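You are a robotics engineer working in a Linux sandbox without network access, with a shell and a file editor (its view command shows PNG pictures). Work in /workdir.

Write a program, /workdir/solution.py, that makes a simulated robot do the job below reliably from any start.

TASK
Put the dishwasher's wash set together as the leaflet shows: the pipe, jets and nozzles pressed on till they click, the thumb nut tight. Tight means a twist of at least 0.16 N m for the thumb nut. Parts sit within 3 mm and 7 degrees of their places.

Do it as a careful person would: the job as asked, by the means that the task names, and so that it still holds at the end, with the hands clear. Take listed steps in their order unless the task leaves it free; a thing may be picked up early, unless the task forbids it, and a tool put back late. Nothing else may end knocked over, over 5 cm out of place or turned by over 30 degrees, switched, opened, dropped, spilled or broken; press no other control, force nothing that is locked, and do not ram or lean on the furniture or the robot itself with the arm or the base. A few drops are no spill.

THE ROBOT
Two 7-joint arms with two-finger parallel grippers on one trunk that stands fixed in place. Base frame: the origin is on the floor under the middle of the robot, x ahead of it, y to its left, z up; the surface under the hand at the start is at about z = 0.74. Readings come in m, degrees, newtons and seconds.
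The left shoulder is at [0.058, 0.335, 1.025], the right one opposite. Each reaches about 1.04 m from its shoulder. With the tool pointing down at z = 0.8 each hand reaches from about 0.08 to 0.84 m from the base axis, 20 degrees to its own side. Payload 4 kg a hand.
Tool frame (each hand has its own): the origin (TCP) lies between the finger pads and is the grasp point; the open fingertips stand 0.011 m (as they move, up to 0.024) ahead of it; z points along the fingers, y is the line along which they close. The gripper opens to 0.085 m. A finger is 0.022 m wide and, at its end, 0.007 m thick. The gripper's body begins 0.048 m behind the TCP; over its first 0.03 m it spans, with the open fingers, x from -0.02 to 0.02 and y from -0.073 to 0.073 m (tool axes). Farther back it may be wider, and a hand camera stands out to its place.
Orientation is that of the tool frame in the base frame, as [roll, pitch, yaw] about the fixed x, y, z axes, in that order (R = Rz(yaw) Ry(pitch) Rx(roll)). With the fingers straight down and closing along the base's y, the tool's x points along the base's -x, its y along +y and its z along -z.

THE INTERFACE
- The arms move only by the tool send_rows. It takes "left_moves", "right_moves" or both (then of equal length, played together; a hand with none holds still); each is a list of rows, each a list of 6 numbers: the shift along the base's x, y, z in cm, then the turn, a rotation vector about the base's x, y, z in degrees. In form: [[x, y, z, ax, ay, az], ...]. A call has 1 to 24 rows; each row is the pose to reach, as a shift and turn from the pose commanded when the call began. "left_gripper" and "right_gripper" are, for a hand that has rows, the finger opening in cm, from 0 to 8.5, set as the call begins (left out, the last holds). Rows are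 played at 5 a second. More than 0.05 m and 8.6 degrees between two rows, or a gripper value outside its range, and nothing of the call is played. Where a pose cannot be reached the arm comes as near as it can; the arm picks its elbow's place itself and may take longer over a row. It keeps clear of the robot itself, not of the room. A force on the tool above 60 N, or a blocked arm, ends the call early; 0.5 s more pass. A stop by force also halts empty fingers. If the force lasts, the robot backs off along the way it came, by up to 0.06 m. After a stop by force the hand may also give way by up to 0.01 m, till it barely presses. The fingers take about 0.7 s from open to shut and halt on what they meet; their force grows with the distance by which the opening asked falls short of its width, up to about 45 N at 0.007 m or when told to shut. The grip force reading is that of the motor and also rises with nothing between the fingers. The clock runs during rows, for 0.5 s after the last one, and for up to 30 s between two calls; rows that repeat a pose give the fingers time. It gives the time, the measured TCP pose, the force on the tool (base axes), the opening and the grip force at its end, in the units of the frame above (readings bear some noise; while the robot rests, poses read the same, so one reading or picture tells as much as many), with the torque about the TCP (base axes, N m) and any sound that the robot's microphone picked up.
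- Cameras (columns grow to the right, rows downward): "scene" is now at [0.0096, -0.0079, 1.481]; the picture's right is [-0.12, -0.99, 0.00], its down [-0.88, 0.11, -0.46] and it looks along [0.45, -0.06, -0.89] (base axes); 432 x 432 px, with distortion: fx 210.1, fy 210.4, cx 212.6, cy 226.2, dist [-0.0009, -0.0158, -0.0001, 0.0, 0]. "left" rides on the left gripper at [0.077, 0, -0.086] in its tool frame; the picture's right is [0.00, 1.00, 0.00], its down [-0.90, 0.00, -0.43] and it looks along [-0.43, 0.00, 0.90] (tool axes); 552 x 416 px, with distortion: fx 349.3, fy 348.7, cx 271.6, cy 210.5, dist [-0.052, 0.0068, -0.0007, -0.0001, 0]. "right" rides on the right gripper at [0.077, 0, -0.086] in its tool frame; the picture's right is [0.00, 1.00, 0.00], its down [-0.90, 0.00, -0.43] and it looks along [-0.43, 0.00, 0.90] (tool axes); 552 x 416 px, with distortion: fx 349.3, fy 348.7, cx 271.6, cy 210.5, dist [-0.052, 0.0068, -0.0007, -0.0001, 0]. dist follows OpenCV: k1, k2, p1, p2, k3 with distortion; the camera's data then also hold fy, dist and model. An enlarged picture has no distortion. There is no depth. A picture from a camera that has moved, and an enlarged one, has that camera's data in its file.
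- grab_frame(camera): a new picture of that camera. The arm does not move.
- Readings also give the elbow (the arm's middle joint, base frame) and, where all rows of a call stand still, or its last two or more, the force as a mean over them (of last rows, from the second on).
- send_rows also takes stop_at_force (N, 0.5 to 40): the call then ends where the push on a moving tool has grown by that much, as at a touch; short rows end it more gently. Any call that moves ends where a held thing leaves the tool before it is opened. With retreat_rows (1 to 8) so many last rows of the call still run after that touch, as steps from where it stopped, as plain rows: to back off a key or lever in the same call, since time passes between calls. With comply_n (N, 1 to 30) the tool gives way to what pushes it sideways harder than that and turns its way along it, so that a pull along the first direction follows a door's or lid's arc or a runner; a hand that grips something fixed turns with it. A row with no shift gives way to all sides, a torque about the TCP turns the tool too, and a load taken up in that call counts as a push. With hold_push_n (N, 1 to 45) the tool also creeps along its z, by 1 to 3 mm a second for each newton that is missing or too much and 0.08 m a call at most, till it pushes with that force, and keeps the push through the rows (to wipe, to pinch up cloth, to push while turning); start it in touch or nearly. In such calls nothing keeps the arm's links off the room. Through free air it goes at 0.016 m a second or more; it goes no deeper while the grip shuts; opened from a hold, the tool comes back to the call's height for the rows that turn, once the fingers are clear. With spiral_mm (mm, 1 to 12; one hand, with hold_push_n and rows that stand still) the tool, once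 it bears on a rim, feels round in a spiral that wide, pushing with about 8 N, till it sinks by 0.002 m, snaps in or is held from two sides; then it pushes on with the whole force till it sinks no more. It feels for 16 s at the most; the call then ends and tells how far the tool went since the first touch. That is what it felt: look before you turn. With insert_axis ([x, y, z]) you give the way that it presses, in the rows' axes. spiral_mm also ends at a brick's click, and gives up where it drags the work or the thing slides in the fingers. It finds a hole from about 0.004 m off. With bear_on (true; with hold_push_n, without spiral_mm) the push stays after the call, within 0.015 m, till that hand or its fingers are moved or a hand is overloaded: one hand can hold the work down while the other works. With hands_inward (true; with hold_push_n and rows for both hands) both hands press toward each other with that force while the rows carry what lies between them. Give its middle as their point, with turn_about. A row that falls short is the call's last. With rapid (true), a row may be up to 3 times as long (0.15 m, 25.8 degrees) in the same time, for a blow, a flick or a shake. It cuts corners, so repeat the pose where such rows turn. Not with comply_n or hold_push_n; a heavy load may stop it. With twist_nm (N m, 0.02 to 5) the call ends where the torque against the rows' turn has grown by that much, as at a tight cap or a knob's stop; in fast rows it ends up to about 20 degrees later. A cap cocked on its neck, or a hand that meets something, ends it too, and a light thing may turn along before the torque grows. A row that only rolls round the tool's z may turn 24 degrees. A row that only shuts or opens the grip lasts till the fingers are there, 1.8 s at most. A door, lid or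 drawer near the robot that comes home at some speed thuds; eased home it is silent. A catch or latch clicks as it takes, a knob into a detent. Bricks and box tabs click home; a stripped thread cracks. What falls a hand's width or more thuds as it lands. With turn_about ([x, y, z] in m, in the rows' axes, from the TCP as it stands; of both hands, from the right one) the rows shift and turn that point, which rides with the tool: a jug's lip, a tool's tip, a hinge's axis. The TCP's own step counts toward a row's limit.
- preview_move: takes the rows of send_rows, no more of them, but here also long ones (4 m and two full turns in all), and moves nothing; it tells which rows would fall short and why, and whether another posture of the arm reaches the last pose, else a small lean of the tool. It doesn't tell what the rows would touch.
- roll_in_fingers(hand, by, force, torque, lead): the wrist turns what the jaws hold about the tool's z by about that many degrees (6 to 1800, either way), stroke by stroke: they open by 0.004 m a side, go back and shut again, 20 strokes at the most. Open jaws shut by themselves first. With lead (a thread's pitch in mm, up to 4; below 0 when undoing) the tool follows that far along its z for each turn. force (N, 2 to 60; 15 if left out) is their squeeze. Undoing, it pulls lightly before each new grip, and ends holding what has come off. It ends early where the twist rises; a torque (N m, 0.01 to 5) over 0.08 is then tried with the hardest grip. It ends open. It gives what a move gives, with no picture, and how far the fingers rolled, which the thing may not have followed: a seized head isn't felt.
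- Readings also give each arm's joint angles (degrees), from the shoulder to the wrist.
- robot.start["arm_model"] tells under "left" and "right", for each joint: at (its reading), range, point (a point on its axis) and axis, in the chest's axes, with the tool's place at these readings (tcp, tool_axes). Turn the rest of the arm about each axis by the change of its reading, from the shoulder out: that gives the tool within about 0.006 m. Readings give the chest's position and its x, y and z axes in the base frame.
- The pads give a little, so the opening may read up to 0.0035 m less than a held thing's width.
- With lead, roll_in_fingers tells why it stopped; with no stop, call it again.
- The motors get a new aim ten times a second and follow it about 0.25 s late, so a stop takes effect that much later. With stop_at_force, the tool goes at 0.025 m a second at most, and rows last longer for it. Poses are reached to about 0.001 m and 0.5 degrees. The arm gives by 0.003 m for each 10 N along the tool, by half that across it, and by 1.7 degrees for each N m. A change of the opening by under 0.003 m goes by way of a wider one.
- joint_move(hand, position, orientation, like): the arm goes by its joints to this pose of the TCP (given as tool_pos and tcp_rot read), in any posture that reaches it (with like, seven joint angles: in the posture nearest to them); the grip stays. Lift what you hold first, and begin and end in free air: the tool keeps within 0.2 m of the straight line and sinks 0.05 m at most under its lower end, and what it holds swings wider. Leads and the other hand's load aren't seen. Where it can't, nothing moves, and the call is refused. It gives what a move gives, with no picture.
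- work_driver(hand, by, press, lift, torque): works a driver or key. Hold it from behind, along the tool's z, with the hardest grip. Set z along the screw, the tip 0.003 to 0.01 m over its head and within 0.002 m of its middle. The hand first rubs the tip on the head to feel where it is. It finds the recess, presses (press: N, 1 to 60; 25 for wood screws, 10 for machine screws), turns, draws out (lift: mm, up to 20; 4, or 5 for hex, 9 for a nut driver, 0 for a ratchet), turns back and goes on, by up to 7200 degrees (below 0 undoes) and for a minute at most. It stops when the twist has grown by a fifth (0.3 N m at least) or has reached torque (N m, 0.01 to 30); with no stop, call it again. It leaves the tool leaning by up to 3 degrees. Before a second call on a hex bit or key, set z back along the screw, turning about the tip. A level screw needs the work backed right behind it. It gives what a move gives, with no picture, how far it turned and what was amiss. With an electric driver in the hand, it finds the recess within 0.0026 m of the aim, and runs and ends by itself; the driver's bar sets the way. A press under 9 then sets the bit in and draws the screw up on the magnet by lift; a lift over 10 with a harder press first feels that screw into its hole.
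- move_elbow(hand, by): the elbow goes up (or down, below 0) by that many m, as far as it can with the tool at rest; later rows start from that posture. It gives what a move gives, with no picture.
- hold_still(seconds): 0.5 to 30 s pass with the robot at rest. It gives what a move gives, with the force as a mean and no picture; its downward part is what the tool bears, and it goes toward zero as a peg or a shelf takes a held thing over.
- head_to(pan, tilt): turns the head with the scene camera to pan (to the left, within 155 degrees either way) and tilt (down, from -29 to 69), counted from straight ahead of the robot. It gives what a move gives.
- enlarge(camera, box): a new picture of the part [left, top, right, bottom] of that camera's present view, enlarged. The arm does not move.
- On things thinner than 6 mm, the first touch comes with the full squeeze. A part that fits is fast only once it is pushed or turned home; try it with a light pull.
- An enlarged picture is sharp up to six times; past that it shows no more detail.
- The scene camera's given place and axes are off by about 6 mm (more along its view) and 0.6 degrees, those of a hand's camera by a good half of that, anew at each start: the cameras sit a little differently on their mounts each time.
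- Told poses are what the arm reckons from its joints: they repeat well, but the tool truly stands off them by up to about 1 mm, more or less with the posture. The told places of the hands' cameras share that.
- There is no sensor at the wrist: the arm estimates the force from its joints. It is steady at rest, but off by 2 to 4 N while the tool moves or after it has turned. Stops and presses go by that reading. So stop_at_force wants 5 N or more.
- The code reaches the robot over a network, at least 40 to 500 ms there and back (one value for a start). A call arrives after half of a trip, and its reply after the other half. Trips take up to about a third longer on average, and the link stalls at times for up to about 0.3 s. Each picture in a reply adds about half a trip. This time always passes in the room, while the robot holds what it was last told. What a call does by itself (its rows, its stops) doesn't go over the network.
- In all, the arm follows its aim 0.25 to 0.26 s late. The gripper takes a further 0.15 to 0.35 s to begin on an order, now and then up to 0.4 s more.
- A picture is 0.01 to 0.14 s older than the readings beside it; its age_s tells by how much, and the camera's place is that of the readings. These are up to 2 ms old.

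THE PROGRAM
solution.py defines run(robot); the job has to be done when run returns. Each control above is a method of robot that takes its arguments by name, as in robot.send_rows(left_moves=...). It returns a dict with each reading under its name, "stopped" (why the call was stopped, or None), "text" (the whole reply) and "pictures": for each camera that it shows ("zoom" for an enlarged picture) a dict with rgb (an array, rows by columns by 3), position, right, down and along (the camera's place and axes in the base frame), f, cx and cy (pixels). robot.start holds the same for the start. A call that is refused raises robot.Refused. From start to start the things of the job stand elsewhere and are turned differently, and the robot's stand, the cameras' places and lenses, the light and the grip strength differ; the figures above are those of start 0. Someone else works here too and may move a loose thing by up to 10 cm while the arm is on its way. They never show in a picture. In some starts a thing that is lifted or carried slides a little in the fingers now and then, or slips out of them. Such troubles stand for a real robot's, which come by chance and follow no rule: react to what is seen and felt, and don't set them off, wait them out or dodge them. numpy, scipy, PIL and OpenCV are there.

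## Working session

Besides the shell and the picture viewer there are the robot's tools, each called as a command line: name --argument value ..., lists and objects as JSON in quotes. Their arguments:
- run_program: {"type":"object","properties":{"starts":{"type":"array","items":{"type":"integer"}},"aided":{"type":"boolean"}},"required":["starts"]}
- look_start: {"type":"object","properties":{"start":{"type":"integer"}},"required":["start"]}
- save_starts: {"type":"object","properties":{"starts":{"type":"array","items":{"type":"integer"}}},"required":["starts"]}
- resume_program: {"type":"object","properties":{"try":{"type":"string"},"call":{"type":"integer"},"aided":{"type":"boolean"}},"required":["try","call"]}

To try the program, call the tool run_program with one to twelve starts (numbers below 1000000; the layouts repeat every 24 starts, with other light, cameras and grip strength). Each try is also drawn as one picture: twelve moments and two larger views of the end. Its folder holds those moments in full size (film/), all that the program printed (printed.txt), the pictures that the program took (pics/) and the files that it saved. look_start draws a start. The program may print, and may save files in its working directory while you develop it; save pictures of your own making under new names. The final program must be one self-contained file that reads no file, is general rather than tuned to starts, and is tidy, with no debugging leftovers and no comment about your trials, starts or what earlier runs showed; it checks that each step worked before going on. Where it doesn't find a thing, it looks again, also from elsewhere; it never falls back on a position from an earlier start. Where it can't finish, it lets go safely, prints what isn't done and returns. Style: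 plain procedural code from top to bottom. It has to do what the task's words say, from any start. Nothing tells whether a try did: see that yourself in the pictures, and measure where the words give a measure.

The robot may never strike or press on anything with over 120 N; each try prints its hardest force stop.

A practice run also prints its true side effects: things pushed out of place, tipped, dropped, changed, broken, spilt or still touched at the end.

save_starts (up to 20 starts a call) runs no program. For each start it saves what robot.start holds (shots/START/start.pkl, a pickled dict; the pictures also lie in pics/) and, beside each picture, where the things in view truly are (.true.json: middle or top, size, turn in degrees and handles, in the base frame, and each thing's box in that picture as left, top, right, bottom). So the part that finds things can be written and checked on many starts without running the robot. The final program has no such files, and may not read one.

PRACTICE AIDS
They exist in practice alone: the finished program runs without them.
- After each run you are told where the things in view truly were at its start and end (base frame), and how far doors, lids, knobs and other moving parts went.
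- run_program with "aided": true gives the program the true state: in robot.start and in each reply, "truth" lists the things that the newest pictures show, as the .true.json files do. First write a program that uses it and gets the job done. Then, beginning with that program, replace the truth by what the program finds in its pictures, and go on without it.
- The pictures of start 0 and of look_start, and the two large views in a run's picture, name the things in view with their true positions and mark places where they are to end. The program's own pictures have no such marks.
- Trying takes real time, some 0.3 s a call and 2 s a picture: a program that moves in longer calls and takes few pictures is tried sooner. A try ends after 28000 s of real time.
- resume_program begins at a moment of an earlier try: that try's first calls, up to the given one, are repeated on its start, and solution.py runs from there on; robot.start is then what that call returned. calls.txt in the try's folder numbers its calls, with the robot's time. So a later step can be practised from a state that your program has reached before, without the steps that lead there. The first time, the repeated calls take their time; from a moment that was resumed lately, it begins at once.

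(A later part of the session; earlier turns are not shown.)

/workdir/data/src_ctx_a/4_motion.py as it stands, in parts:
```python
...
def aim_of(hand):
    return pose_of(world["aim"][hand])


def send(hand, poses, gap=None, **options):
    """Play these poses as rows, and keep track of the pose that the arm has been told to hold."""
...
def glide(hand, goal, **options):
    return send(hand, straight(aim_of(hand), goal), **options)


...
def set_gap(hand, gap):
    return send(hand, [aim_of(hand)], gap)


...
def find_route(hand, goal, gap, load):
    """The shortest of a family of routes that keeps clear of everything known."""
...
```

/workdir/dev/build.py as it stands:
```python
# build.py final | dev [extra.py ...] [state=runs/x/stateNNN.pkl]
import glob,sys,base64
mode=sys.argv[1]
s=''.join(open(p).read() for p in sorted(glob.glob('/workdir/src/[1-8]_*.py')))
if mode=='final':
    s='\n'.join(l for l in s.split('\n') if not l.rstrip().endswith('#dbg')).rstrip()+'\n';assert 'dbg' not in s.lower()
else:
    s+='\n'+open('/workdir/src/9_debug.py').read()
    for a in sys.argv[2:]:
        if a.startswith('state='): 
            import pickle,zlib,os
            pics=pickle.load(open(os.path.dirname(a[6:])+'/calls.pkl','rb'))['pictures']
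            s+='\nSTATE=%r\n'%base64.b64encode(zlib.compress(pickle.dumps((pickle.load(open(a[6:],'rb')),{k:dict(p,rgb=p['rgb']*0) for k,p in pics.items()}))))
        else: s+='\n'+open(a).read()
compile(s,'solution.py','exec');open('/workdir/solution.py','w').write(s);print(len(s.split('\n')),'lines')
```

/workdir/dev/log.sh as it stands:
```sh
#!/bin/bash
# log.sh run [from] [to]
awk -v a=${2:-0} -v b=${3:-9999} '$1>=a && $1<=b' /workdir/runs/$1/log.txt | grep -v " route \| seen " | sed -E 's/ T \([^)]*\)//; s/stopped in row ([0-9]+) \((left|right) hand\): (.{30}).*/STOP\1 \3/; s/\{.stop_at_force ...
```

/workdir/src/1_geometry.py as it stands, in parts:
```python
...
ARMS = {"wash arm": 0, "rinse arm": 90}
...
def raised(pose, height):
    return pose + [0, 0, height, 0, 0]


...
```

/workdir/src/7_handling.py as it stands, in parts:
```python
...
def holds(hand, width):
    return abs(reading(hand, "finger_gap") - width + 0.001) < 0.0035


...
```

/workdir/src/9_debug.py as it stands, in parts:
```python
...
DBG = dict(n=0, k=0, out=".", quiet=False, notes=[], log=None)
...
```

resume_program --try "018_start32" --call 255

```text
start 32: the program ran to its end; ended at 504 s after 35 calls; force stops 0; side effects: none; picture: runs/021_start32/film.png
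truly, at the start (base frame, m): sump plate middle [0.54, 0.16, 0.844], turned -90.0 degrees; filter basket middle [0.618, 0.455, 0.768], turned 105.0 degrees; filter basket middle [0.748, 0.152, 0.768], turned 75.0 degrees; bearing ring middle [0.675, 0.267, 0.745], turned -67.0 degrees; wash arm middle [0.393, 0.468, 0.752], turned 89.0 degrees; spacer middle [0.536, 0.462, 0.752], turned 141.0 degrees; rinse arm middle [0.612, -0.061, 0.75], turned -8.0 degrees; overflow pipe middle [0.43, -0.077, 0.771], turned 152.0 degrees; wash jet middle [0.587, 0.625, 0.748], turned 128.0 degrees; wash jet middle [0.68, 0.147, 0.748], turned 104.0 degrees; wash jet middle [0.564, 0.359, 0.748], turned -109.0 degrees; wash jet middle [0.677, 0.377, 0.748], turned -1.0 degrees; rinse nozzle middle [0.779, 0.086, 0.748], turned 94.0 degrees; rinse nozzle middle [0.483, -0.328, 0.748], turned -161.0 degrees; rinse nozzle middle [0.399, -0.269, 0.748], turned -67.0 degrees; rinse nozzle middle [0.822, -0.146, 0.748], turned -25.0 degrees
truly, at the end (base frame, m): sump plate middle [0.54, 0.16, 0.844], turned -90.0 degrees; filter basket middle [0.5, 0.27, 0.782], turned 90.0 degrees; filter basket middle [0.499, 0.049, 0.782], turned 96.0 degrees; wash arm middle [0.56, 0.16, 0.88], turned 89.0 degrees; spacer middle [0.56, 0.16, 0.904], turned 110.0 degrees; rinse arm middle [0.56, 0.16, 0.926], turned -1.0 degrees; overflow pipe middle [0.482, 0.16, 0.821], turned 167.0 degrees; wash jet middle [0.558, 0.035, 0.893], turned 85.0 degrees; wash jet middle [0.561, 0.225, 0.893], turned -126.0 degrees; rinse nozzle middle [0.483, -0.328, 0.748], turned -161.0 degrees; rinse nozzle middle [0.618, 0.159, 0.938], turned 23.0 degrees; rinse nozzle middle [0.608, 0.134, 0.797],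 turned -81.0 degrees; thumb nut middle [0.493, -0.179, 0.748], turned 75.0 degrees; leaflet middle [0.927, 0.258, 0.873], turned -92.0 degrees
nozzle 1 True
```

```bash
cd /workdir; dev/log.sh 021_start32
```

```text
0 419 ===== ('nozzle', 1)
0 419 plan right seat 1.77 0.014 [815.7 -145.9 771.7 y0 t28] [613.2 158.3 961.7 y15 t28] 0 
4 428 measured nozzle <822.7 -146.1 742.3 y0.0 t0.0> 1
5 432    >  f12 [818.1 -145.8 771.5 y-0 t28] F (-0.4 0.2 1.1) gap 26
6 433 gripped (0.118 0.291 0.122) 14 (0.8 -0.4 1.2)
8 439    >  {} [594.1 152.9 992.4 y15 t28] F (-2.1 -0.4 -0.4) gap 0 heard: thud STOP17 the held thing left the tool; 
8 439 DROPPED nozzle [594.1 152.9 992.4 y15 t28]
9 441    > hold_still {'seconds': 2} [594.2 152.8 992.4 y15 t28] F (-2.5 -0.8 -1) gap 0
9 441 SEARCH nozzle (0.599 0.154 0.963)
12 447 seated nozzle <-1.3 -12.1 6.0 y-12.0 t0.0> 0
12 447 stray right 0.596 (0.608 0.133 0.798)
18 462 INSPECTED nozzle <615.9 134.7 798.4 y9.9 t90.0> 1
18 462 plan left seat 1.01 0.014 [399.1 -267.8 770.9 y-105 t10] [616.2 159.9 960.9 y-15 t10] 0 
23 483 measured nozzle <399.2 -268.9 742.3 y0.0 t0.0> 1
24 487    >  f12 [399.8 -267.8 770.2 y-105 t10] F (-0.3 0 -0.3) gap 26
25 488 gripped (0.131 -0.326 0.474) 14 (-0.4 -0.6 0.6)
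29 498 held nozzle (0.154 0.221 0.296) -0.306 1
30 498 stud 96 <0.3 -0.6 0.0 y0.0 t0.0> 1
31 501    >  f13 [617.6 158.8 958.2 y-15 t10] F (-0.5 0.5 3.5) gap 14 heard: snap STOP4 the force on the tool changed 
31 501 pushed (0.959 -0.269 -2.91) drop 0 snap
35 504 seated nozzle <-0.0 -0.2 -0.2 y0.0 t0.0> 0.99
35 504 ===== end
```

```bash
cd /workdir; cat > dev/x_stress.py <<'E'
_travel, _mount, _run = travel, mount, run
ST = dict(armed=False)
def travel(hand, goal, gap=None, load=None):
    if load and ST["armed"]:
        ST["armed"] = False
        poses = find_route(hand, goal, load["width"], load)[3::3]
        k = int(np.clip(len(poses) * ST["rng"].uniform(.15, 1.15), 1, len(poses) - 1))
        for part in np.array_split(poses[:k], 1 + (k - 1) // 22): send(hand, part)
        if holds(hand, load["width"]):
            send(hand, [poses[k], poses[min(k + 1, len(poses) - 1)]], load["width"] + 0.008)
            if load["kind"] in ("pipe", "basket", *ARMS): glide(hand, raised(aim_of(hand), 0.03))
            set_gap(hand, 0)
        ST["n"] = DBG["n"]
        return False
    return _travel(hand, goal, gap, load)
def mount(kind, index):
    ST["armed"] = armed = ST["rng"].random() < SHARE.get(kind, .25)
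    ok = _mount(kind, index)
    if armed: print(kind, index, "dropped at", ST.get("n"), end="; ")
    return ok
def run(robot):
    ST["rng"] = np.random.default_rng(round(robot.start["pictures"]["scene"]["f"] * 10) + SEED)
    _run(robot)
SEED = 0
SHARE = {"jet": .2, "nozzle": .25, "nut": .6, "spacer": .4, "wash arm": .2, "rinse arm": .25, "basket": .15}
E
python dev/build.py dev dev/x_stress.py
```

```text
2132 lines
```

run_program --starts '[48,49,50,51,52,53,54,55,56,57,58,59]'

```text
start 48: the program ran to its end; ended at 693 s after 275 calls; force stops 0; side effects: none; picture: runs/022_start48/film.png
truly, at the start (base frame, m): sump plate middle [0.498, -0.111, 0.844], turned -90.0 degrees; filter basket middle [0.679, -0.126, 0.768], turned -176.0 degrees; filter basket middle [0.487, -0.365, 0.768], turned -169.0 degrees; bearing ring middle [0.679, 0.341, 0.745], turned 35.0 degrees; wash arm middle [0.482, 0.126, 0.752], turned 4.0 degrees; spacer middle [0.624, 0.229, 0.752], turned -45.0 degrees; rinse arm middle [0.327, -0.196, 0.75], turned -83.0 degrees; overflow pipe middle [0.568, -0.559, 0.771], turned -72.0 degrees; wash jet middle [0.576, 0.314, 0.748], turned 61.0 degrees; wash jet middle [0.366, 0.289, 0.748], turned -11.0 degrees; wash jet middle [0.635, 0.053, 0.748], turned 53.0 degrees; wash jet middle [0.417, 0.223, 0.748], turned 112.0 degrees; rinse nozzle middle [0.715, -0.289, 0.748], turned 48.0 degrees; rinse nozzle middle [0.549, -0.462, 0.748], turned 30.0 degrees; rinse nozzle middle [0.406, -0.448, 0.748], turned 10.0 degrees; rinse nozzle middle [0.544, -0.306, 0.748], turned 75.0 degrees
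truly, at the end (base frame, m): sump plate middle [0.498, -0.111, 0.844], turned -90.0 degrees; filter basket middle [0.458, -0.002, 0.782], turned -90.0 degrees; filter basket middle [0.458, -0.222, 0.782], turned -90.0 degrees; wash arm middle [0.518, -0.111, 0.88], turned -90.0 degrees; spacer middle [0.624, 0.229, 0.752], turned -45.0 degrees; rinse arm middle [0.327, -0.196, 0.75], turned -83.0 degrees; overflow pipe middle [0.44, -0.111, 0.821], turned 86.0 degrees; wash jet middle [0.518, 0.014, 0.893], turned 16.0 degrees; wash jet middle [0.366, 0.289, 0.748], turned -11.0 degrees; wash jet middle [0.518, -0.046, 0.893], turned -7.0 degrees; wash jet middle [0.518, -0.176, 0.893], turned 63.0 degrees; rinse nozzle middle [0.715, -0.289, 0.748], turned 48.0 degrees; rinse nozzle middle [0.549, -0.462, 0.748], turned 30.0 degrees; rinse nozzle middle [0.406, -0.448, 0.748], turned 10.0 degrees; rinse nozzle middle [0.544, -0.306, 0.748], turned 75.0 degrees; thumb nut middle [0.452, -0.471, 0.748], turned 39.0 degrees
basket 0 dropped at 40; pipe 0 dropped at 85; ring 0 dropped at 127; wash arm 0 dropped at 174; jet 1 dropped at 218; Not done: these parts are not on: jet, spacer, rinse arm, nozzle, nozzle, nozzle, nozzle, nut

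start 49: the program ran to its end; ended at 1590 s after 643 calls; force stops 0; side effects: lv nut is still touched; picture: runs/022_start49/film.png
truly, at the start (base frame, m): sump plate middle [0.463, 0.462, 0.844], turned 165.0 degrees; filter basket middle [0.424, 0.727, 0.768], turned 148.0 degrees; filter basket middle [0.427, 0.244, 0.768], turned 135.0 degrees; bearing ring middle [0.549, 0.755, 0.745], turned -40.0 degrees; wash arm middle [0.374, 0.644, 0.752], turned 3.0 degrees; spacer middle [0.337, 0.914, 0.752], turned 141.0 degrees; rinse arm middle [0.39, 0.157, 0.75], turned -178.0 degrees; overflow pipe middle [0.493, -0.006, 0.771], turned -8.0 degrees; wash jet middle [0.469, 0.857, 0.748], turned 8.0 degrees; wash jet middle [0.233, 0.425, 0.748], turned -106.0 degrees; wash jet middle [0.239, 0.794, 0.748], turned -143.0 degrees; wash jet middle [0.235, 0.574, 0.748], turned -80.0 degrees; rinse nozzle middle [0.61, 0.291, 0.748], turned -52.0 degrees; rinse nozzle middle [0.354, 0.282, 0.748], turned 141.0 degrees; rinse nozzle middle [0.46, -0.096, 0.748], turned -15.0 degrees; thumb nut middle [0.302, 0.021, 0.748], turned 62.0 degrees
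truly, at the end (base frame, m): sump plate middle [0.463, 0.462, 0.844], turned 165.0 degrees; filter basket middle [0.367, 0.528, 0.782], turned 165.0 degrees; filter basket middle [0.579, 0.473, 0.782], turned 165.0 degrees; wash arm middle [0.459, 0.442, 0.88], turned -15.0 degrees; rinse arm middle [0.458, 0.443, 0.926], turned -103.0 degrees; overflow pipe middle [0.478, 0.518, 0.821], turned 53.0 degrees; thumb nut middle [0.149, -0.127, 0.748], turned -166.0 degrees
wash arm 0 dropped at 98; spacer 0 dropped at 237; rinse arm 0 dropped at 314; nozzle 1 dropped at 353; nut 0 dropped at 417; Not done: these parts are not on: nut

start 50: the program ran to its end; ended at 1959 s after 1381 calls; force stops 0; side effects: none; picture: runs/022_start50/film.png
truly, at the start (base frame, m): sump plate middle [0.46, -0.003, 0.844], turned -87.0 degrees; filter basket middle [0.63, 0.434, 0.768], turned 162.0 degrees; filter basket middle [0.653, -0.13, 0.768], turned 136.0 degrees; bearing ring middle [0.413, 0.381, 0.745], turned -108.0 degrees; wash arm middle [0.489, 0.293, 0.752], turned -175.0 degrees; spacer middle [0.689, 0.244, 0.752], turned 84.0 degrees; rinse arm middle [0.525, -0.269, 0.75], turned -1.0 degrees; overflow pipe middle [0.425, -0.498, 0.771], turned -38.0 degrees; wash jet middle [0.608, 0.092, 0.748], turned 81.0 degrees; wash jet middle [0.477, 0.522, 0.748], turned 134.0 degrees; wash jet middle [0.511, 0.231, 0.748], turned -97.0 degrees; wash jet middle [0.341, 0.211, 0.748], turned 0.0 degrees; rinse nozzle middle [0.549, -0.432, 0.748], turned -37.0 degrees; rinse nozzle middle [0.363, -0.316, 0.748], turned 65.0 degrees; rinse nozzle middle [0.599, -0.361, 0.748], turned 159.0 degrees; rinse nozzle middle [0.384, -0.429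, 0.748], turned -97.0 degrees
truly, at the end (base frame, m): sump plate middle [0.46, -0.003, 0.844], turned -87.0 degrees; filter basket middle [0.425, -0.114, 0.782], turned 93.0 degrees; filter basket middle [0.415, 0.104, 0.782], turned -87.0 degrees; wash arm middle [0.481, -0.003, 0.88], turned 75.0 degrees; spacer middle [0.481, -0.003, 0.904], turned 34.0 degrees; rinse arm middle [0.48, -0.003, 0.923], turned -26.0 degrees; overflow pipe middle [0.402, -0.006, 0.821], turned 2.0 degrees; wash jet middle [0.498, 0.06, 0.893], turned 4.0 degrees; wash jet middle [0.447, -0.123, 0.893], turned 45.0 degrees; wash jet middle [0.463, -0.065, 0.893], turned -144.0 degrees; wash jet middle [0.514, 0.118, 0.893], turned -17.0 degrees; rinse nozzle middle [0.549, -0.432, 0.748], turned -37.0 degrees; rinse nozzle middle [0.362, -0.314, 0.748], turned 69.0 degrees; rinse nozzle middle [0.599, -0.361, 0.748], turned 159.0 degrees; rinse nozzle middle [0.384, -0.429, 0.748], turned -97.0 degrees; thumb nut middle [0.697, -0.297, 0.748], turned 97.0 degrees
ring 0 dropped at 107; rinse arm 0 dropped at 231; Not done: these parts are not on: nozzle, nozzle, nozzle, nozzle, nut

start 51: the program ran to its end; ended at 922 s after 468 calls; force stops 0; side effects: none; picture: runs/022_start51/film.png
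truly, at the start (base frame, m): sump plate middle [0.698, 0.031, 0.844], turned -88.0 degrees; filter basket middle [0.499, 0.074, 0.768], turned -87.0 degrees; filter basket middle [0.54, -0.317, 0.768], turned -159.0 degrees; bearing ring middle [0.676, 0.452, 0.745], turned -150.0 degrees; wash arm middle [0.635, 0.322, 0.752], turned 6.0 degrees; spacer middle [0.646, 0.548, 0.752], turned 171.0 degrees; rinse arm middle [0.549, -0.186, 0.75], turned 4.0 degrees; overflow pipe middle [0.858, -0.182, 0.771], turned -130.0 degrees; wash jet middle [0.507, 0.443, 0.748], turned -166.0 degrees; wash jet middle [0.393, 0.148, 0.748], turned -124.0 degrees; wash jet middle [0.603, 0.452, 0.748], turned 110.0 degrees; wash jet middle [0.623, 0.231, 0.748], turned 148.0 degrees; rinse nozzle middle [0.484, -0.079, 0.748], turned -17.0 degrees; rinse nozzle middle [0.364, -0.297, 0.748], turned 152.0 degrees; rinse nozzle middle [0.627, -0.356, 0.748], turned 139.0 degrees; rinse nozzle middle [0.499, -0.389, 0.748], turned 52.0 degrees
truly, at the end (base frame, m): sump plate middle [0.698, 0.031, 0.844], turned -88.0 degrees; filter basket middle [0.654, 0.139, 0.782], turned -88.0 degrees; filter basket middle [0.663, -0.081, 0.782], turned -88.0 degrees; wash arm middle [0.718, 0.031, 0.88], turned -88.0 degrees; rinse arm middle [0.718, 0.031, 0.926], turned 2.0 degrees; overflow pipe middle [0.64, 0.028, 0.821], turned -112.0 degrees; wash jet middle [0.723, -0.094, 0.893], turned -135.0 degrees; wash jet middle [0.72, -0.034, 0.893], turned 177.0 degrees; wash jet middle [0.713, 0.156, 0.893], turned 82.0 degrees; wash jet middle [0.715, 0.096, 0.893], turned -179.0 degrees; rinse nozzle middle [0.66, 0.029, 0.939], turned 0.0 degrees; rinse nozzle middle [0.606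, 0.026, 0.939], turned -39.0 degrees; rinse nozzle middle [0.776, 0.034, 0.938], turned 96.0 degrees; rinse nozzle middle [0.83, 0.036, 0.939], turned 82.0 degrees; thumb nut middle [0.718, 0.032, 0.943], turned 24.0 degrees
nut 0 dropped at 257; The wash set is assembled.

start 52: the program ran to its end; ended at 1119 s after 485 calls; force stops 0; side effects: none; picture: runs/022_start52/film.png
truly, at the start (base frame, m): sump plate middle [0.42, -0.054, 0.844], turned -90.0 degrees; filter basket middle [0.618, 0.087, 0.768], turned 39.0 degrees; filter basket middle [0.608, -0.159, 0.768], turned -106.0 degrees; bearing ring middle [0.388, 0.327, 0.745], turned -59.0 degrees; wash arm middle [0.517, 0.305, 0.752], turned -96.0 degrees; spacer middle [0.299, 0.209, 0.752], turned -80.0 degrees; rinse arm middle [0.774, -0.276, 0.75], turned 158.0 degrees; overflow pipe middle [0.406, -0.476, 0.771], turned 27.0 degrees; wash jet middle [0.313, 0.155, 0.748], turned 8.0 degrees; wash jet middle [0.296, 0.322, 0.748], turned -15.0 degrees; wash jet middle [0.435, 0.264, 0.748], turned -55.0 degrees; wash jet middle [0.422, 0.172, 0.748], turned 117.0 degrees; rinse nozzle middle [0.415, -0.355, 0.748], turned 84.0 degrees; rinse nozzle middle [0.334, -0.248, 0.748], turned -31.0 degrees; thumb nut middle [0.393, -0.275, 0.748], turned -162.0 degrees
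truly, at the end (base frame, m): sump plate middle [0.42, -0.054, 0.844], turned -90.0 degrees; filter basket middle [0.379, 0.057, 0.782], turned -90.0 degrees; filter basket middle [0.38, -0.164, 0.782], turned -90.0 degrees; wash arm middle [0.44, -0.054, 0.88], turned -90.0 degrees; spacer middle [0.434, -0.015, 0.895], turned -175.0 degrees; rinse arm middle [0.774, -0.276, 0.75], turned 158.0 degrees; overflow pipe middle [0.362, -0.054, 0.821], turned 132.0 degrees; wash jet middle [0.439, -0.119, 0.893], turned -6.0 degrees; wash jet middle [0.439, -0.179, 0.893], turned 147.0 degrees; wash jet middle [0.44, 0.071, 0.893], turned -85.0 degrees; wash jet middle [0.44, 0.011, 0.893], turned 117.0 degrees; rinse nozzle middle [0.415, -0.355, 0.748], turned 84.0 degrees; rinse nozzle middle [0.291, -0.501, 0.748], turned 54.0 degrees; rinse nozzle middle [0.3, -0.3, 0.748], turned 39.0 degrees; thumb nut middle [0.393, -0.275, 0.748], turned -162.0 degrees
basket 1 dropped at 56; jet 3 dropped at 185; spacer 0 dropped at 259; Not done: these parts are not on: spacer, rinse arm, nozzle, nozzle, nozzle, nozzle, nut

start 53: the program ran to its end; ended at 1279 s after 544 calls; force stops 0; side effects: none; picture: runs/022_start53/film.png
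truly, at the start (base frame, m): sump plate middle [0.455, -0.106, 0.844], turned 80.0 degrees; filter basket middle [0.668, 0.022, 0.768], turned 132.0 degrees; filter basket middle [0.834, -0.232, 0.768], turned 153.0 degrees; bearing ring middle [0.583, 0.252, 0.745], turned -94.0 degrees; wash arm middle [0.509, 0.147, 0.752], turned 0.0 degrees; spacer middle [0.743, 0.191, 0.752], turned 39.0 degrees; rinse arm middle [0.477, -0.343, 0.75], turned -8.0 degrees; overflow pipe middle [0.393, -0.572, 0.771], turned 56.0 degrees; wash jet middle [0.679, 0.273, 0.748], turned -45.0 degrees; wash jet middle [0.465, 0.243, 0.748], turned -25.0 degrees; wash jet middle [0.399, 0.264, 0.748], turned 147.0 degrees; wash jet middle [0.444, 0.307, 0.748], turned -139.0 degrees; rinse nozzle middle [0.484, -0.425, 0.748], turned 84.0 degrees; rinse nozzle middle [0.46, -0.56, 0.748], turned -122.0 degrees; rinse nozzle middle [0.659, -0.232, 0.748], turned -155.0 degrees; rinse nozzle middle [0.319, -0.414, 0.748], turned -161.0 degrees
truly, at the end (base frame, m): sump plate middle [0.455, -0.106, 0.844], turned 80.0 degrees; filter basket middle [0.476, -0.22, 0.782], turned 80.0 degrees; wash arm middle [0.435, -0.103, 0.88], turned -99.0 degrees; spacer middle [0.435, -0.103, 0.904], turned -8.0 degrees; rinse arm middle [0.435, -0.102, 0.926], turned -10.0 degrees; wash jet middle [0.455, 0.021, 0.893], turned -100.0 degrees; wash jet middle [0.424, -0.167, 0.893], turned -83.0 degrees; wash jet middle [0.446, -0.038, 0.893], turned 107.0 degrees; wash jet middle [0.414, -0.226, 0.893], turned -116.0 degrees; rinse nozzle middle [0.378, -0.092, 0.939], turned 148.0 degrees; rinse nozzle middle [0.324, -0.083, 0.938], turned -126.0 degrees; thumb nut middle [0.435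, -0.102, 0.943], turned -153.0 degrees
ring 0 dropped at 103; wash arm 0 dropped at 129; rinse arm 0 dropped at 248; nozzle 1 dropped at 302; nozzle 3 dropped at 374; The wash set is assembled.

start 54: the program ran to its end; ended at 932 s after 474 calls; force stops 0; side effects: none; picture: runs/022_start54/film.png
truly, at the start (base frame, m): sump plate middle [0.588, -0.107, 0.844], turned -90.0 degrees; filter basket middle [0.667, 0.3, 0.768], turned 56.0 degrees; filter basket middle [0.727, -0.551, 0.768], turned -113.0 degrees; bearing ring middle [0.619, 0.402, 0.745], turned 50.0 degrees; wash arm middle [0.716, 0.124, 0.752], turned -10.0 degrees; spacer middle [0.466, 0.205, 0.752], turned -172.0 degrees; rinse arm middle [0.548, -0.32, 0.75], turned -178.0 degrees; overflow pipe middle [0.669, -0.429, 0.771], turned 40.0 degrees; wash jet middle [0.83, 0.291, 0.748], turned -172.0 degrees; wash jet middle [0.797, 0.346, 0.748], turned -90.0 degrees; wash jet middle [0.824, 0.218, 0.748], turned -137.0 degrees; wash jet middle [0.74, 0.211, 0.748], turned -127.0 degrees; rinse nozzle middle [0.757, -0.215, 0.748], turned -146.0 degrees; rinse nozzle middle [0.424, -0.037, 0.748], turned -109.0 degrees; rinse nozzle middle [0.587, -0.377, 0.748], turned -116.0 degrees; rinse nozzle middle [0.744, -0.328, 0.748], turned 46.0 degrees
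truly, at the end (base frame, m): sump plate middle [0.588, -0.107, 0.844], turned -90.0 degrees; filter basket middle [0.548, 0.003, 0.782], turned -90.0 degrees; filter basket middle [0.55, -0.217, 0.782], turned -90.0 degrees; wash arm middle [0.609, -0.107, 0.88], turned -90.0 degrees; spacer middle [0.608, -0.107, 0.904], turned 164.0 degrees; rinse arm middle [0.609, -0.107, 0.926], turned -180.0 degrees; overflow pipe middle [0.53, -0.108, 0.821], turned 174.0 degrees; wash jet middle [0.609, -0.232, 0.893], turned -104.0 degrees; wash jet middle [0.609, -0.172, 0.893], turned -178.0 degrees; wash jet middle [0.608, -0.042, 0.893], turned -142.0 degrees; rinse nozzle middle [0.551, -0.108, 0.939], turned 48.0 degrees; rinse nozzle middle [0.667, -0.107, 0.939], turned 56.0 degrees; thumb nut middle [0.608, -0.107, 0.943], turned -90.0 degrees
pipe 0 dropped at 66; wash arm 0 dropped at 144; nozzle 3 dropped at 314; The wash set is assembled.

start 55: the program ran to its end; ended at 547 s after 255 calls; force stops 0; side effects: none; picture: runs/022_start55/film.png
truly, at the start (base frame, m): sump plate middle [0.441, -0.019, 0.844], turned -90.0 degrees; filter basket middle [0.594, 0.422, 0.768], turned -96.0 degrees; filter basket middle [0.409, -0.407, 0.768], turned 109.0 degrees; bearing ring middle [0.458, 0.489, 0.745], turned -140.0 degrees; wash arm middle [0.62, 0.236, 0.752], turned 9.0 degrees; spacer middle [0.739, 0.06, 0.752], turned 149.0 degrees; rinse arm middle [0.702, -0.319, 0.75], turned -71.0 degrees; overflow pipe middle [0.576, -0.515, 0.771], turned 83.0 degrees; wash jet middle [0.396, 0.289, 0.748], turned 33.0 degrees; wash jet middle [0.689, 0.013, 0.748], turned 89.0 degrees; wash jet middle [0.33, 0.212, 0.748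], turned 144.0 degrees; wash jet middle [0.609, 0.062, 0.748], turned -84.0 degrees; rinse nozzle middle [0.49, -0.292, 0.748], turned -17.0 degrees; rinse nozzle middle [0.589, -0.259, 0.748], turned 155.0 degrees; rinse nozzle middle [0.553, -0.376, 0.748], turned 27.0 degrees; rinse nozzle middle [0.666, -0.138, 0.748], turned -79.0 degrees
truly, at the end (base frame, m): sump plate middle [0.441, -0.019, 0.844], turned -90.0 degrees; filter basket middle [0.402, 0.091, 0.782], turned -90.0 degrees; filter basket middle [0.4, -0.129, 0.782], turned -90.0 degrees; bearing ring middle [0.461, -0.019, 0.863], turned 157.0 degrees; wash arm middle [0.461, -0.019, 0.88], turned -91.0 degrees; spacer middle [0.739, 0.06, 0.752], turned 149.0 degrees; rinse arm middle [0.702, -0.319, 0.75], turned -71.0 degrees; overflow pipe middle [0.383, -0.019, 0.821], turned 128.0 degrees; wash jet middle [0.463, 0.106, 0.893], turned 22.0 degrees; wash jet middle [0.458, -0.144, 0.893], turned 2.0 degrees; wash jet middle [0.459, -0.084, 0.893], turned 128.0 degrees; wash jet middle [0.462, 0.046, 0.893], turned -128.0 degrees; rinse nozzle middle [0.49, -0.292, 0.748], turned -17.0 degrees; thumb nut middle [0.337, -0.489, 0.748], turned 85.0 degrees
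jet 1 dropped at 140; jet 2 dropped at 174; Not done: these parts are not on: spacer, rinse arm, nozzle, nozzle, nozzle, nozzle, nut

start 56: the program ran to its end; ended at 725 s after 289 calls; force stops 0; side effects: none; picture: runs/022_start56/film.png
truly, at the start (base frame, m): sump plate middle [0.54, 0.16, 0.844], turned -90.0 degrees; filter basket middle [0.618, 0.455, 0.768], turned 105.0 degrees; filter basket middle [0.748, 0.152, 0.768], turned 75.0 degrees; bearing ring middle [0.675, 0.267, 0.745], turned -67.0 degrees; wash arm middle [0.393, 0.468, 0.752], turned 89.0 degrees; spacer middle [0.536, 0.462, 0.752], turned 141.0 degrees; rinse arm middle [0.612, -0.061, 0.75], turned -8.0 degrees; overflow pipe middle [0.43, -0.077, 0.771], turned 152.0 degrees; wash jet middle [0.587, 0.625, 0.748], turned 128.0 degrees; wash jet middle [0.68, 0.147, 0.748], turned 104.0 degrees; wash jet middle [0.564, 0.359, 0.748], turned -109.0 degrees; wash jet middle [0.677, 0.377, 0.748], turned -1.0 degrees; rinse nozzle middle [0.483, -0.328, 0.748], turned -161.0 degrees; rinse nozzle middle [0.399, -0.269, 0.748], turned -67.0 degrees; rinse nozzle middle [0.822, -0.146, 0.748], turned -25.0 degrees; thumb nut middle [0.493, -0.179, 0.748], turned 75.0 degrees
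truly, at the end (base frame, m): sump plate middle [0.54, 0.16, 0.844], turned -90.0 degrees; filter basket middle [0.501, 0.269, 0.782], turned 90.0 degrees; filter basket middle [0.501, 0.049, 0.782], turned 88.0 degrees; bearing ring middle [0.56, 0.16, 0.863], turned -80.0 degrees; wash arm middle [0.56, 0.16, 0.88], turned 89.0 degrees; rinse arm middle [0.56, 0.16, 0.926], turned 1.0 degrees; overflow pipe middle [0.482, 0.16, 0.821], turned 26.0 degrees; wash jet middle [0.557, 0.035, 0.893], turned 66.0 degrees; wash jet middle [0.559, 0.095, 0.893], turned 45.0 degrees; wash jet middle [0.562, 0.225, 0.893], turned -126.0 degrees; wash jet middle [0.563, 0.285, 0.893], turned -18.0 degrees; rinse nozzle middle [0.502, 0.159, 0.939], turned 97.0 degrees; rinse nozzle middle [0.483, -0.328, 0.748], turned -161.0 degrees; rinse nozzle middle [0.399, -0.269, 0.748], turned -67.0 degrees; rinse nozzle middle [0.608, 0.149, 0.797], turned 124.0 degrees; thumb nut middle [0.493, -0.179, 0.748], turned 75.0 degrees
pipe 0 dropped at 66; Not done: these parts are not on: nozzle, nozzle, nozzle, nut

start 57: the program ran to its end; ended at 1067 s after 479 calls; force stops 0; side effects: none; picture: runs/022_start57/film.png
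truly, at the start (base frame, m): sump plate middle [0.568, 0.029, 0.844], turned -89.0 degrees; filter basket middle [0.776, 0.348, 0.768], turned -174.0 degrees; filter basket middle [0.858, -0.355, 0.768], turned 68.0 degrees; bearing ring middle [0.745, 0.175, 0.745], turned 165.0 degrees; wash arm middle [0.6, 0.24, 0.752], turned 0.0 degrees; spacer middle [0.66, 0.316, 0.752], turned 48.0 degrees; rinse arm middle [0.722, -0.061, 0.75], turned -96.0 degrees; overflow pipe middle [0.605, -0.18, 0.771], turned 158.0 degrees; wash jet middle [0.501, 0.338, 0.748], turned 175.0 degrees; wash jet middle [0.471, 0.292, 0.748], turned -10.0 degrees; wash jet middle [0.563, 0.322, 0.748], turned -31.0 degrees; wash jet middle [0.427, 0.152, 0.748], turned 179.0 degrees; rinse nozzle middle [0.541, -0.202, 0.748], turned -21.0 degrees; rinse nozzle middle [0.443, -0.091, 0.748], turned 33.0 degrees; rinse nozzle middle [0.515, -0.247, 0.748], turned -46.0 degrees; rinse nozzle middle [0.543, -0.33, 0.748], turned -70.0 degrees
truly, at the end (base frame, m): sump plate middle [0.568, 0.029, 0.844], turned -89.0 degrees; filter basket middle [0.525, 0.137, 0.782], turned 92.0 degrees; filter basket middle [0.53, -0.082, 0.782], turned 91.0 degrees; bearing ring middle [0.588, 0.029, 0.863], turned 156.0 degrees; wash arm middle [0.588, 0.029, 0.88], turned -89.0 degrees; spacer middle [0.588, 0.029, 0.904], turned 85.0 degrees; rinse arm middle [0.588, 0.029, 0.926], turned -179.0 degrees; overflow pipe middle [0.51, 0.027, 0.821], turned -143.0 degrees; wash jet middle [0.591, -0.096, 0.893], turned 72.0 degrees; wash jet middle [0.59, -0.036, 0.893], turned -23.0 degrees; wash jet middle [0.585, 0.154, 0.893], turned -45.0 degrees; wash jet middle [0.586, 0.094, 0.893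], turned -120.0 degrees; rinse nozzle middle [0.53, 0.027, 0.939], turned 44.0 degrees; rinse nozzle middle [0.7, 0.032, 0.939], turned 171.0 degrees; rinse nozzle middle [0.646, 0.03, 0.938], turned -13.0 degrees; rinse nozzle middle [0.476, 0.026, 0.939], turned -39.0 degrees
pipe 0 dropped at 82; spacer 0 dropped at 199; nozzle 0 dropped at 264; The wash set is assembled.

start 58: the program ran to its end; ended at 1359 s after 512 calls; force stops 0; side effects: none; picture: runs/022_start58/film.png
truly, at the start (base frame, m): sump plate middle [0.485, -0.452, 0.844], turned 49.0 degrees; filter basket middle [0.641, -0.539, 0.768], turned 38.0 degrees; bearing ring middle [0.851, -0.28, 0.745], turned -53.0 degrees; wash arm middle [0.669, -0.315, 0.752], turned -40.0 degrees; spacer middle [0.949, -0.266, 0.752], turned -40.0 degrees; rinse arm middle [0.449, -0.7, 0.75], turned -136.0 degrees; overflow pipe middle [0.242, -0.646, 0.771], turned 16.0 degrees; wash jet middle [0.823, -0.101, 0.748], turned -90.0 degrees; wash jet middle [0.686, -0.196, 0.748], turned -130.0 degrees; wash jet middle [0.656, -0.124, 0.748], turned 113.0 degrees; wash jet middle [0.751, -0.309, 0.748], turned -88.0 degrees; rinse nozzle middle [0.368, -0.653, 0.748], turned -121.0 degrees; rinse nozzle middle [0.473, -0.739, 0.748], turned -90.0 degrees; rinse nozzle middle [0.32, -0.433, 0.748], turned 139.0 degrees; thumb nut middle [0.314, -0.605, 0.748], turned -30.0 degrees
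truly, at the end (base frame, m): sump plate middle [0.485, -0.452, 0.844], turned 49.0 degrees; filter basket middle [0.443, -0.561, 0.782], turned 49.0 degrees; filter basket middle [0.586, -0.395, 0.782], turned 49.0 degrees; wash arm middle [0.469, -0.438, 0.88], turned 44.0 degrees; spacer middle [0.47, -0.438, 0.904], turned -36.0 degrees; rinse arm middle [0.535, -0.576, 0.789], turned -71.0 degrees; rinse nozzle middle [0.368, -0.653, 0.748], turned -121.0 degrees; rinse nozzle middle [0.473, -0.739, 0.748], turned -90.0 degrees; rinse nozzle middle [0.193, -0.599, 0.748], turned 115.0 degrees; rinse nozzle middle [0.32, -0.433, 0.748], turned 139.0 degrees; thumb nut middle [0.314, -0.605, 0.748], turned -30.0 degrees
pipe 0 dropped at 189; jet 1 dropped at 283; spacer 0 dropped at 338; rinse arm 0 dropped at 352; Not done: these parts are not on: rinse arm, nozzle, nozzle, nozzle, nozzle, nut

start 59: the program ran to its end; ended at 957 s after 318 calls; force stops 0; side effects: lv jet0 on the floor; picture: runs/022_start59/film.png
truly, at the start (base frame, m): sump plate middle [0.591, 0.398, 0.844], turned 159.0 degrees; filter basket middle [0.634, 0.801, 0.768], turned 43.0 degrees; filter basket middle [0.77, 0.021, 0.768], turned 150.0 degrees; bearing ring middle [0.491, 0.85, 0.745], turned -177.0 degrees; wash arm middle [0.523, 0.6, 0.752], turned -4.0 degrees; spacer middle [0.479, 0.734, 0.752], turned 135.0 degrees; rinse arm middle [0.522, 0.089, 0.75], turned -11.0 degrees; overflow pipe middle [0.665, -0.116, 0.771], turned 61.0 degrees; wash jet middle [0.411, 0.763, 0.748], turned 152.0 degrees; wash jet middle [0.39, 0.693, 0.748], turned 50.0 degrees; wash jet middle [0.646, 0.727, 0.748], turned -74.0 degrees; wash jet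 middle [0.75, 0.657, 0.748], turned -62.0 degrees; rinse nozzle middle [0.721, 0.22, 0.748], turned -140.0 degrees; rinse nozzle middle [0.427, 0.013, 0.748], turned 72.0 degrees; rinse nozzle middle [0.629, 0.19, 0.748], turned -80.0 degrees; rinse nozzle middle [0.604, -0.047, 0.748], turned 147.0 degrees
truly, at the end (base frame, m): sump plate middle [0.591, 0.398, 0.844], turned 159.0 degrees; filter basket middle [0.504, 0.475, 0.782], turned -22.0 degrees; filter basket middle [0.709, 0.396, 0.782], turned 158.0 degrees; wash arm middle [0.584, 0.379, 0.88], turned -22.0 degrees; spacer middle [0.479, 0.734, 0.752], turned 135.0 degrees; rinse arm middle [0.522, 0.089, 0.75], turned -11.0 degrees; overflow pipe middle [0.612, 0.452, 0.821], turned 40.0 degrees; wash jet middle [0.524, 0.403, 0.893], turned 14.0 degrees; wash jet middle [0.701, 0.333, 0.893], turned -111.0 degrees; wash jet middle [0.645, 0.355, 0.893], turned -98.0 degrees; rinse nozzle middle [0.721, 0.22, 0.748], turned -140.0 degrees; rinse nozzle middle [0.427, 0.013, 0.748], turned 72.0 degrees; rinse nozzle middle [0.629, 0.19, 0.748], turned -80.0 degrees; thumb nut middle [0.823, 0.178, 0.748], turned 57.0 degrees
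jet 3 dropped at 146; Not done: these parts are not on: jet, spacer, rinse arm, nozzle, nozzle, nozzle, nozzle, nut
```

```bash
cd /workdir && wc -l src/*.py && cat dev/log.sh && ls runs | tail -15
```

```text
   289 src/1_geometry.py
   283 src/2_pictures.py
   325 src/3_finding.py
   218 src/4_motion.py
   113 src/5_survey.py
   264 src/6_planning.py
   460 src/7_handling.py
    90 src/8_job.py
    62 src/9_debug.py
  2104 total
#!/bin/bash
# log.sh run [from] [to]
awk -v a=${2:-0} -v b=${3:-9999} '$1>=a && $1<=b' /workdir/runs/$1/log.txt | grep -v " route \| seen " | sed -E 's/ T \([^)]*\)//; s/stopped in row ([0-9]+) \((left|right) hand\): (.{30}).*/STOP\1 \3/; s/\{.stop_at_force.: ([0-9]+)\}/f\1/' | cut -c1-170
019_start35
020_start28
021_start32
022_start48
022_start49
022_start50
022_start51
022_start52
022_start53
022_start54
022_start55
022_start56
022_start57
022_start58
022_start59
```

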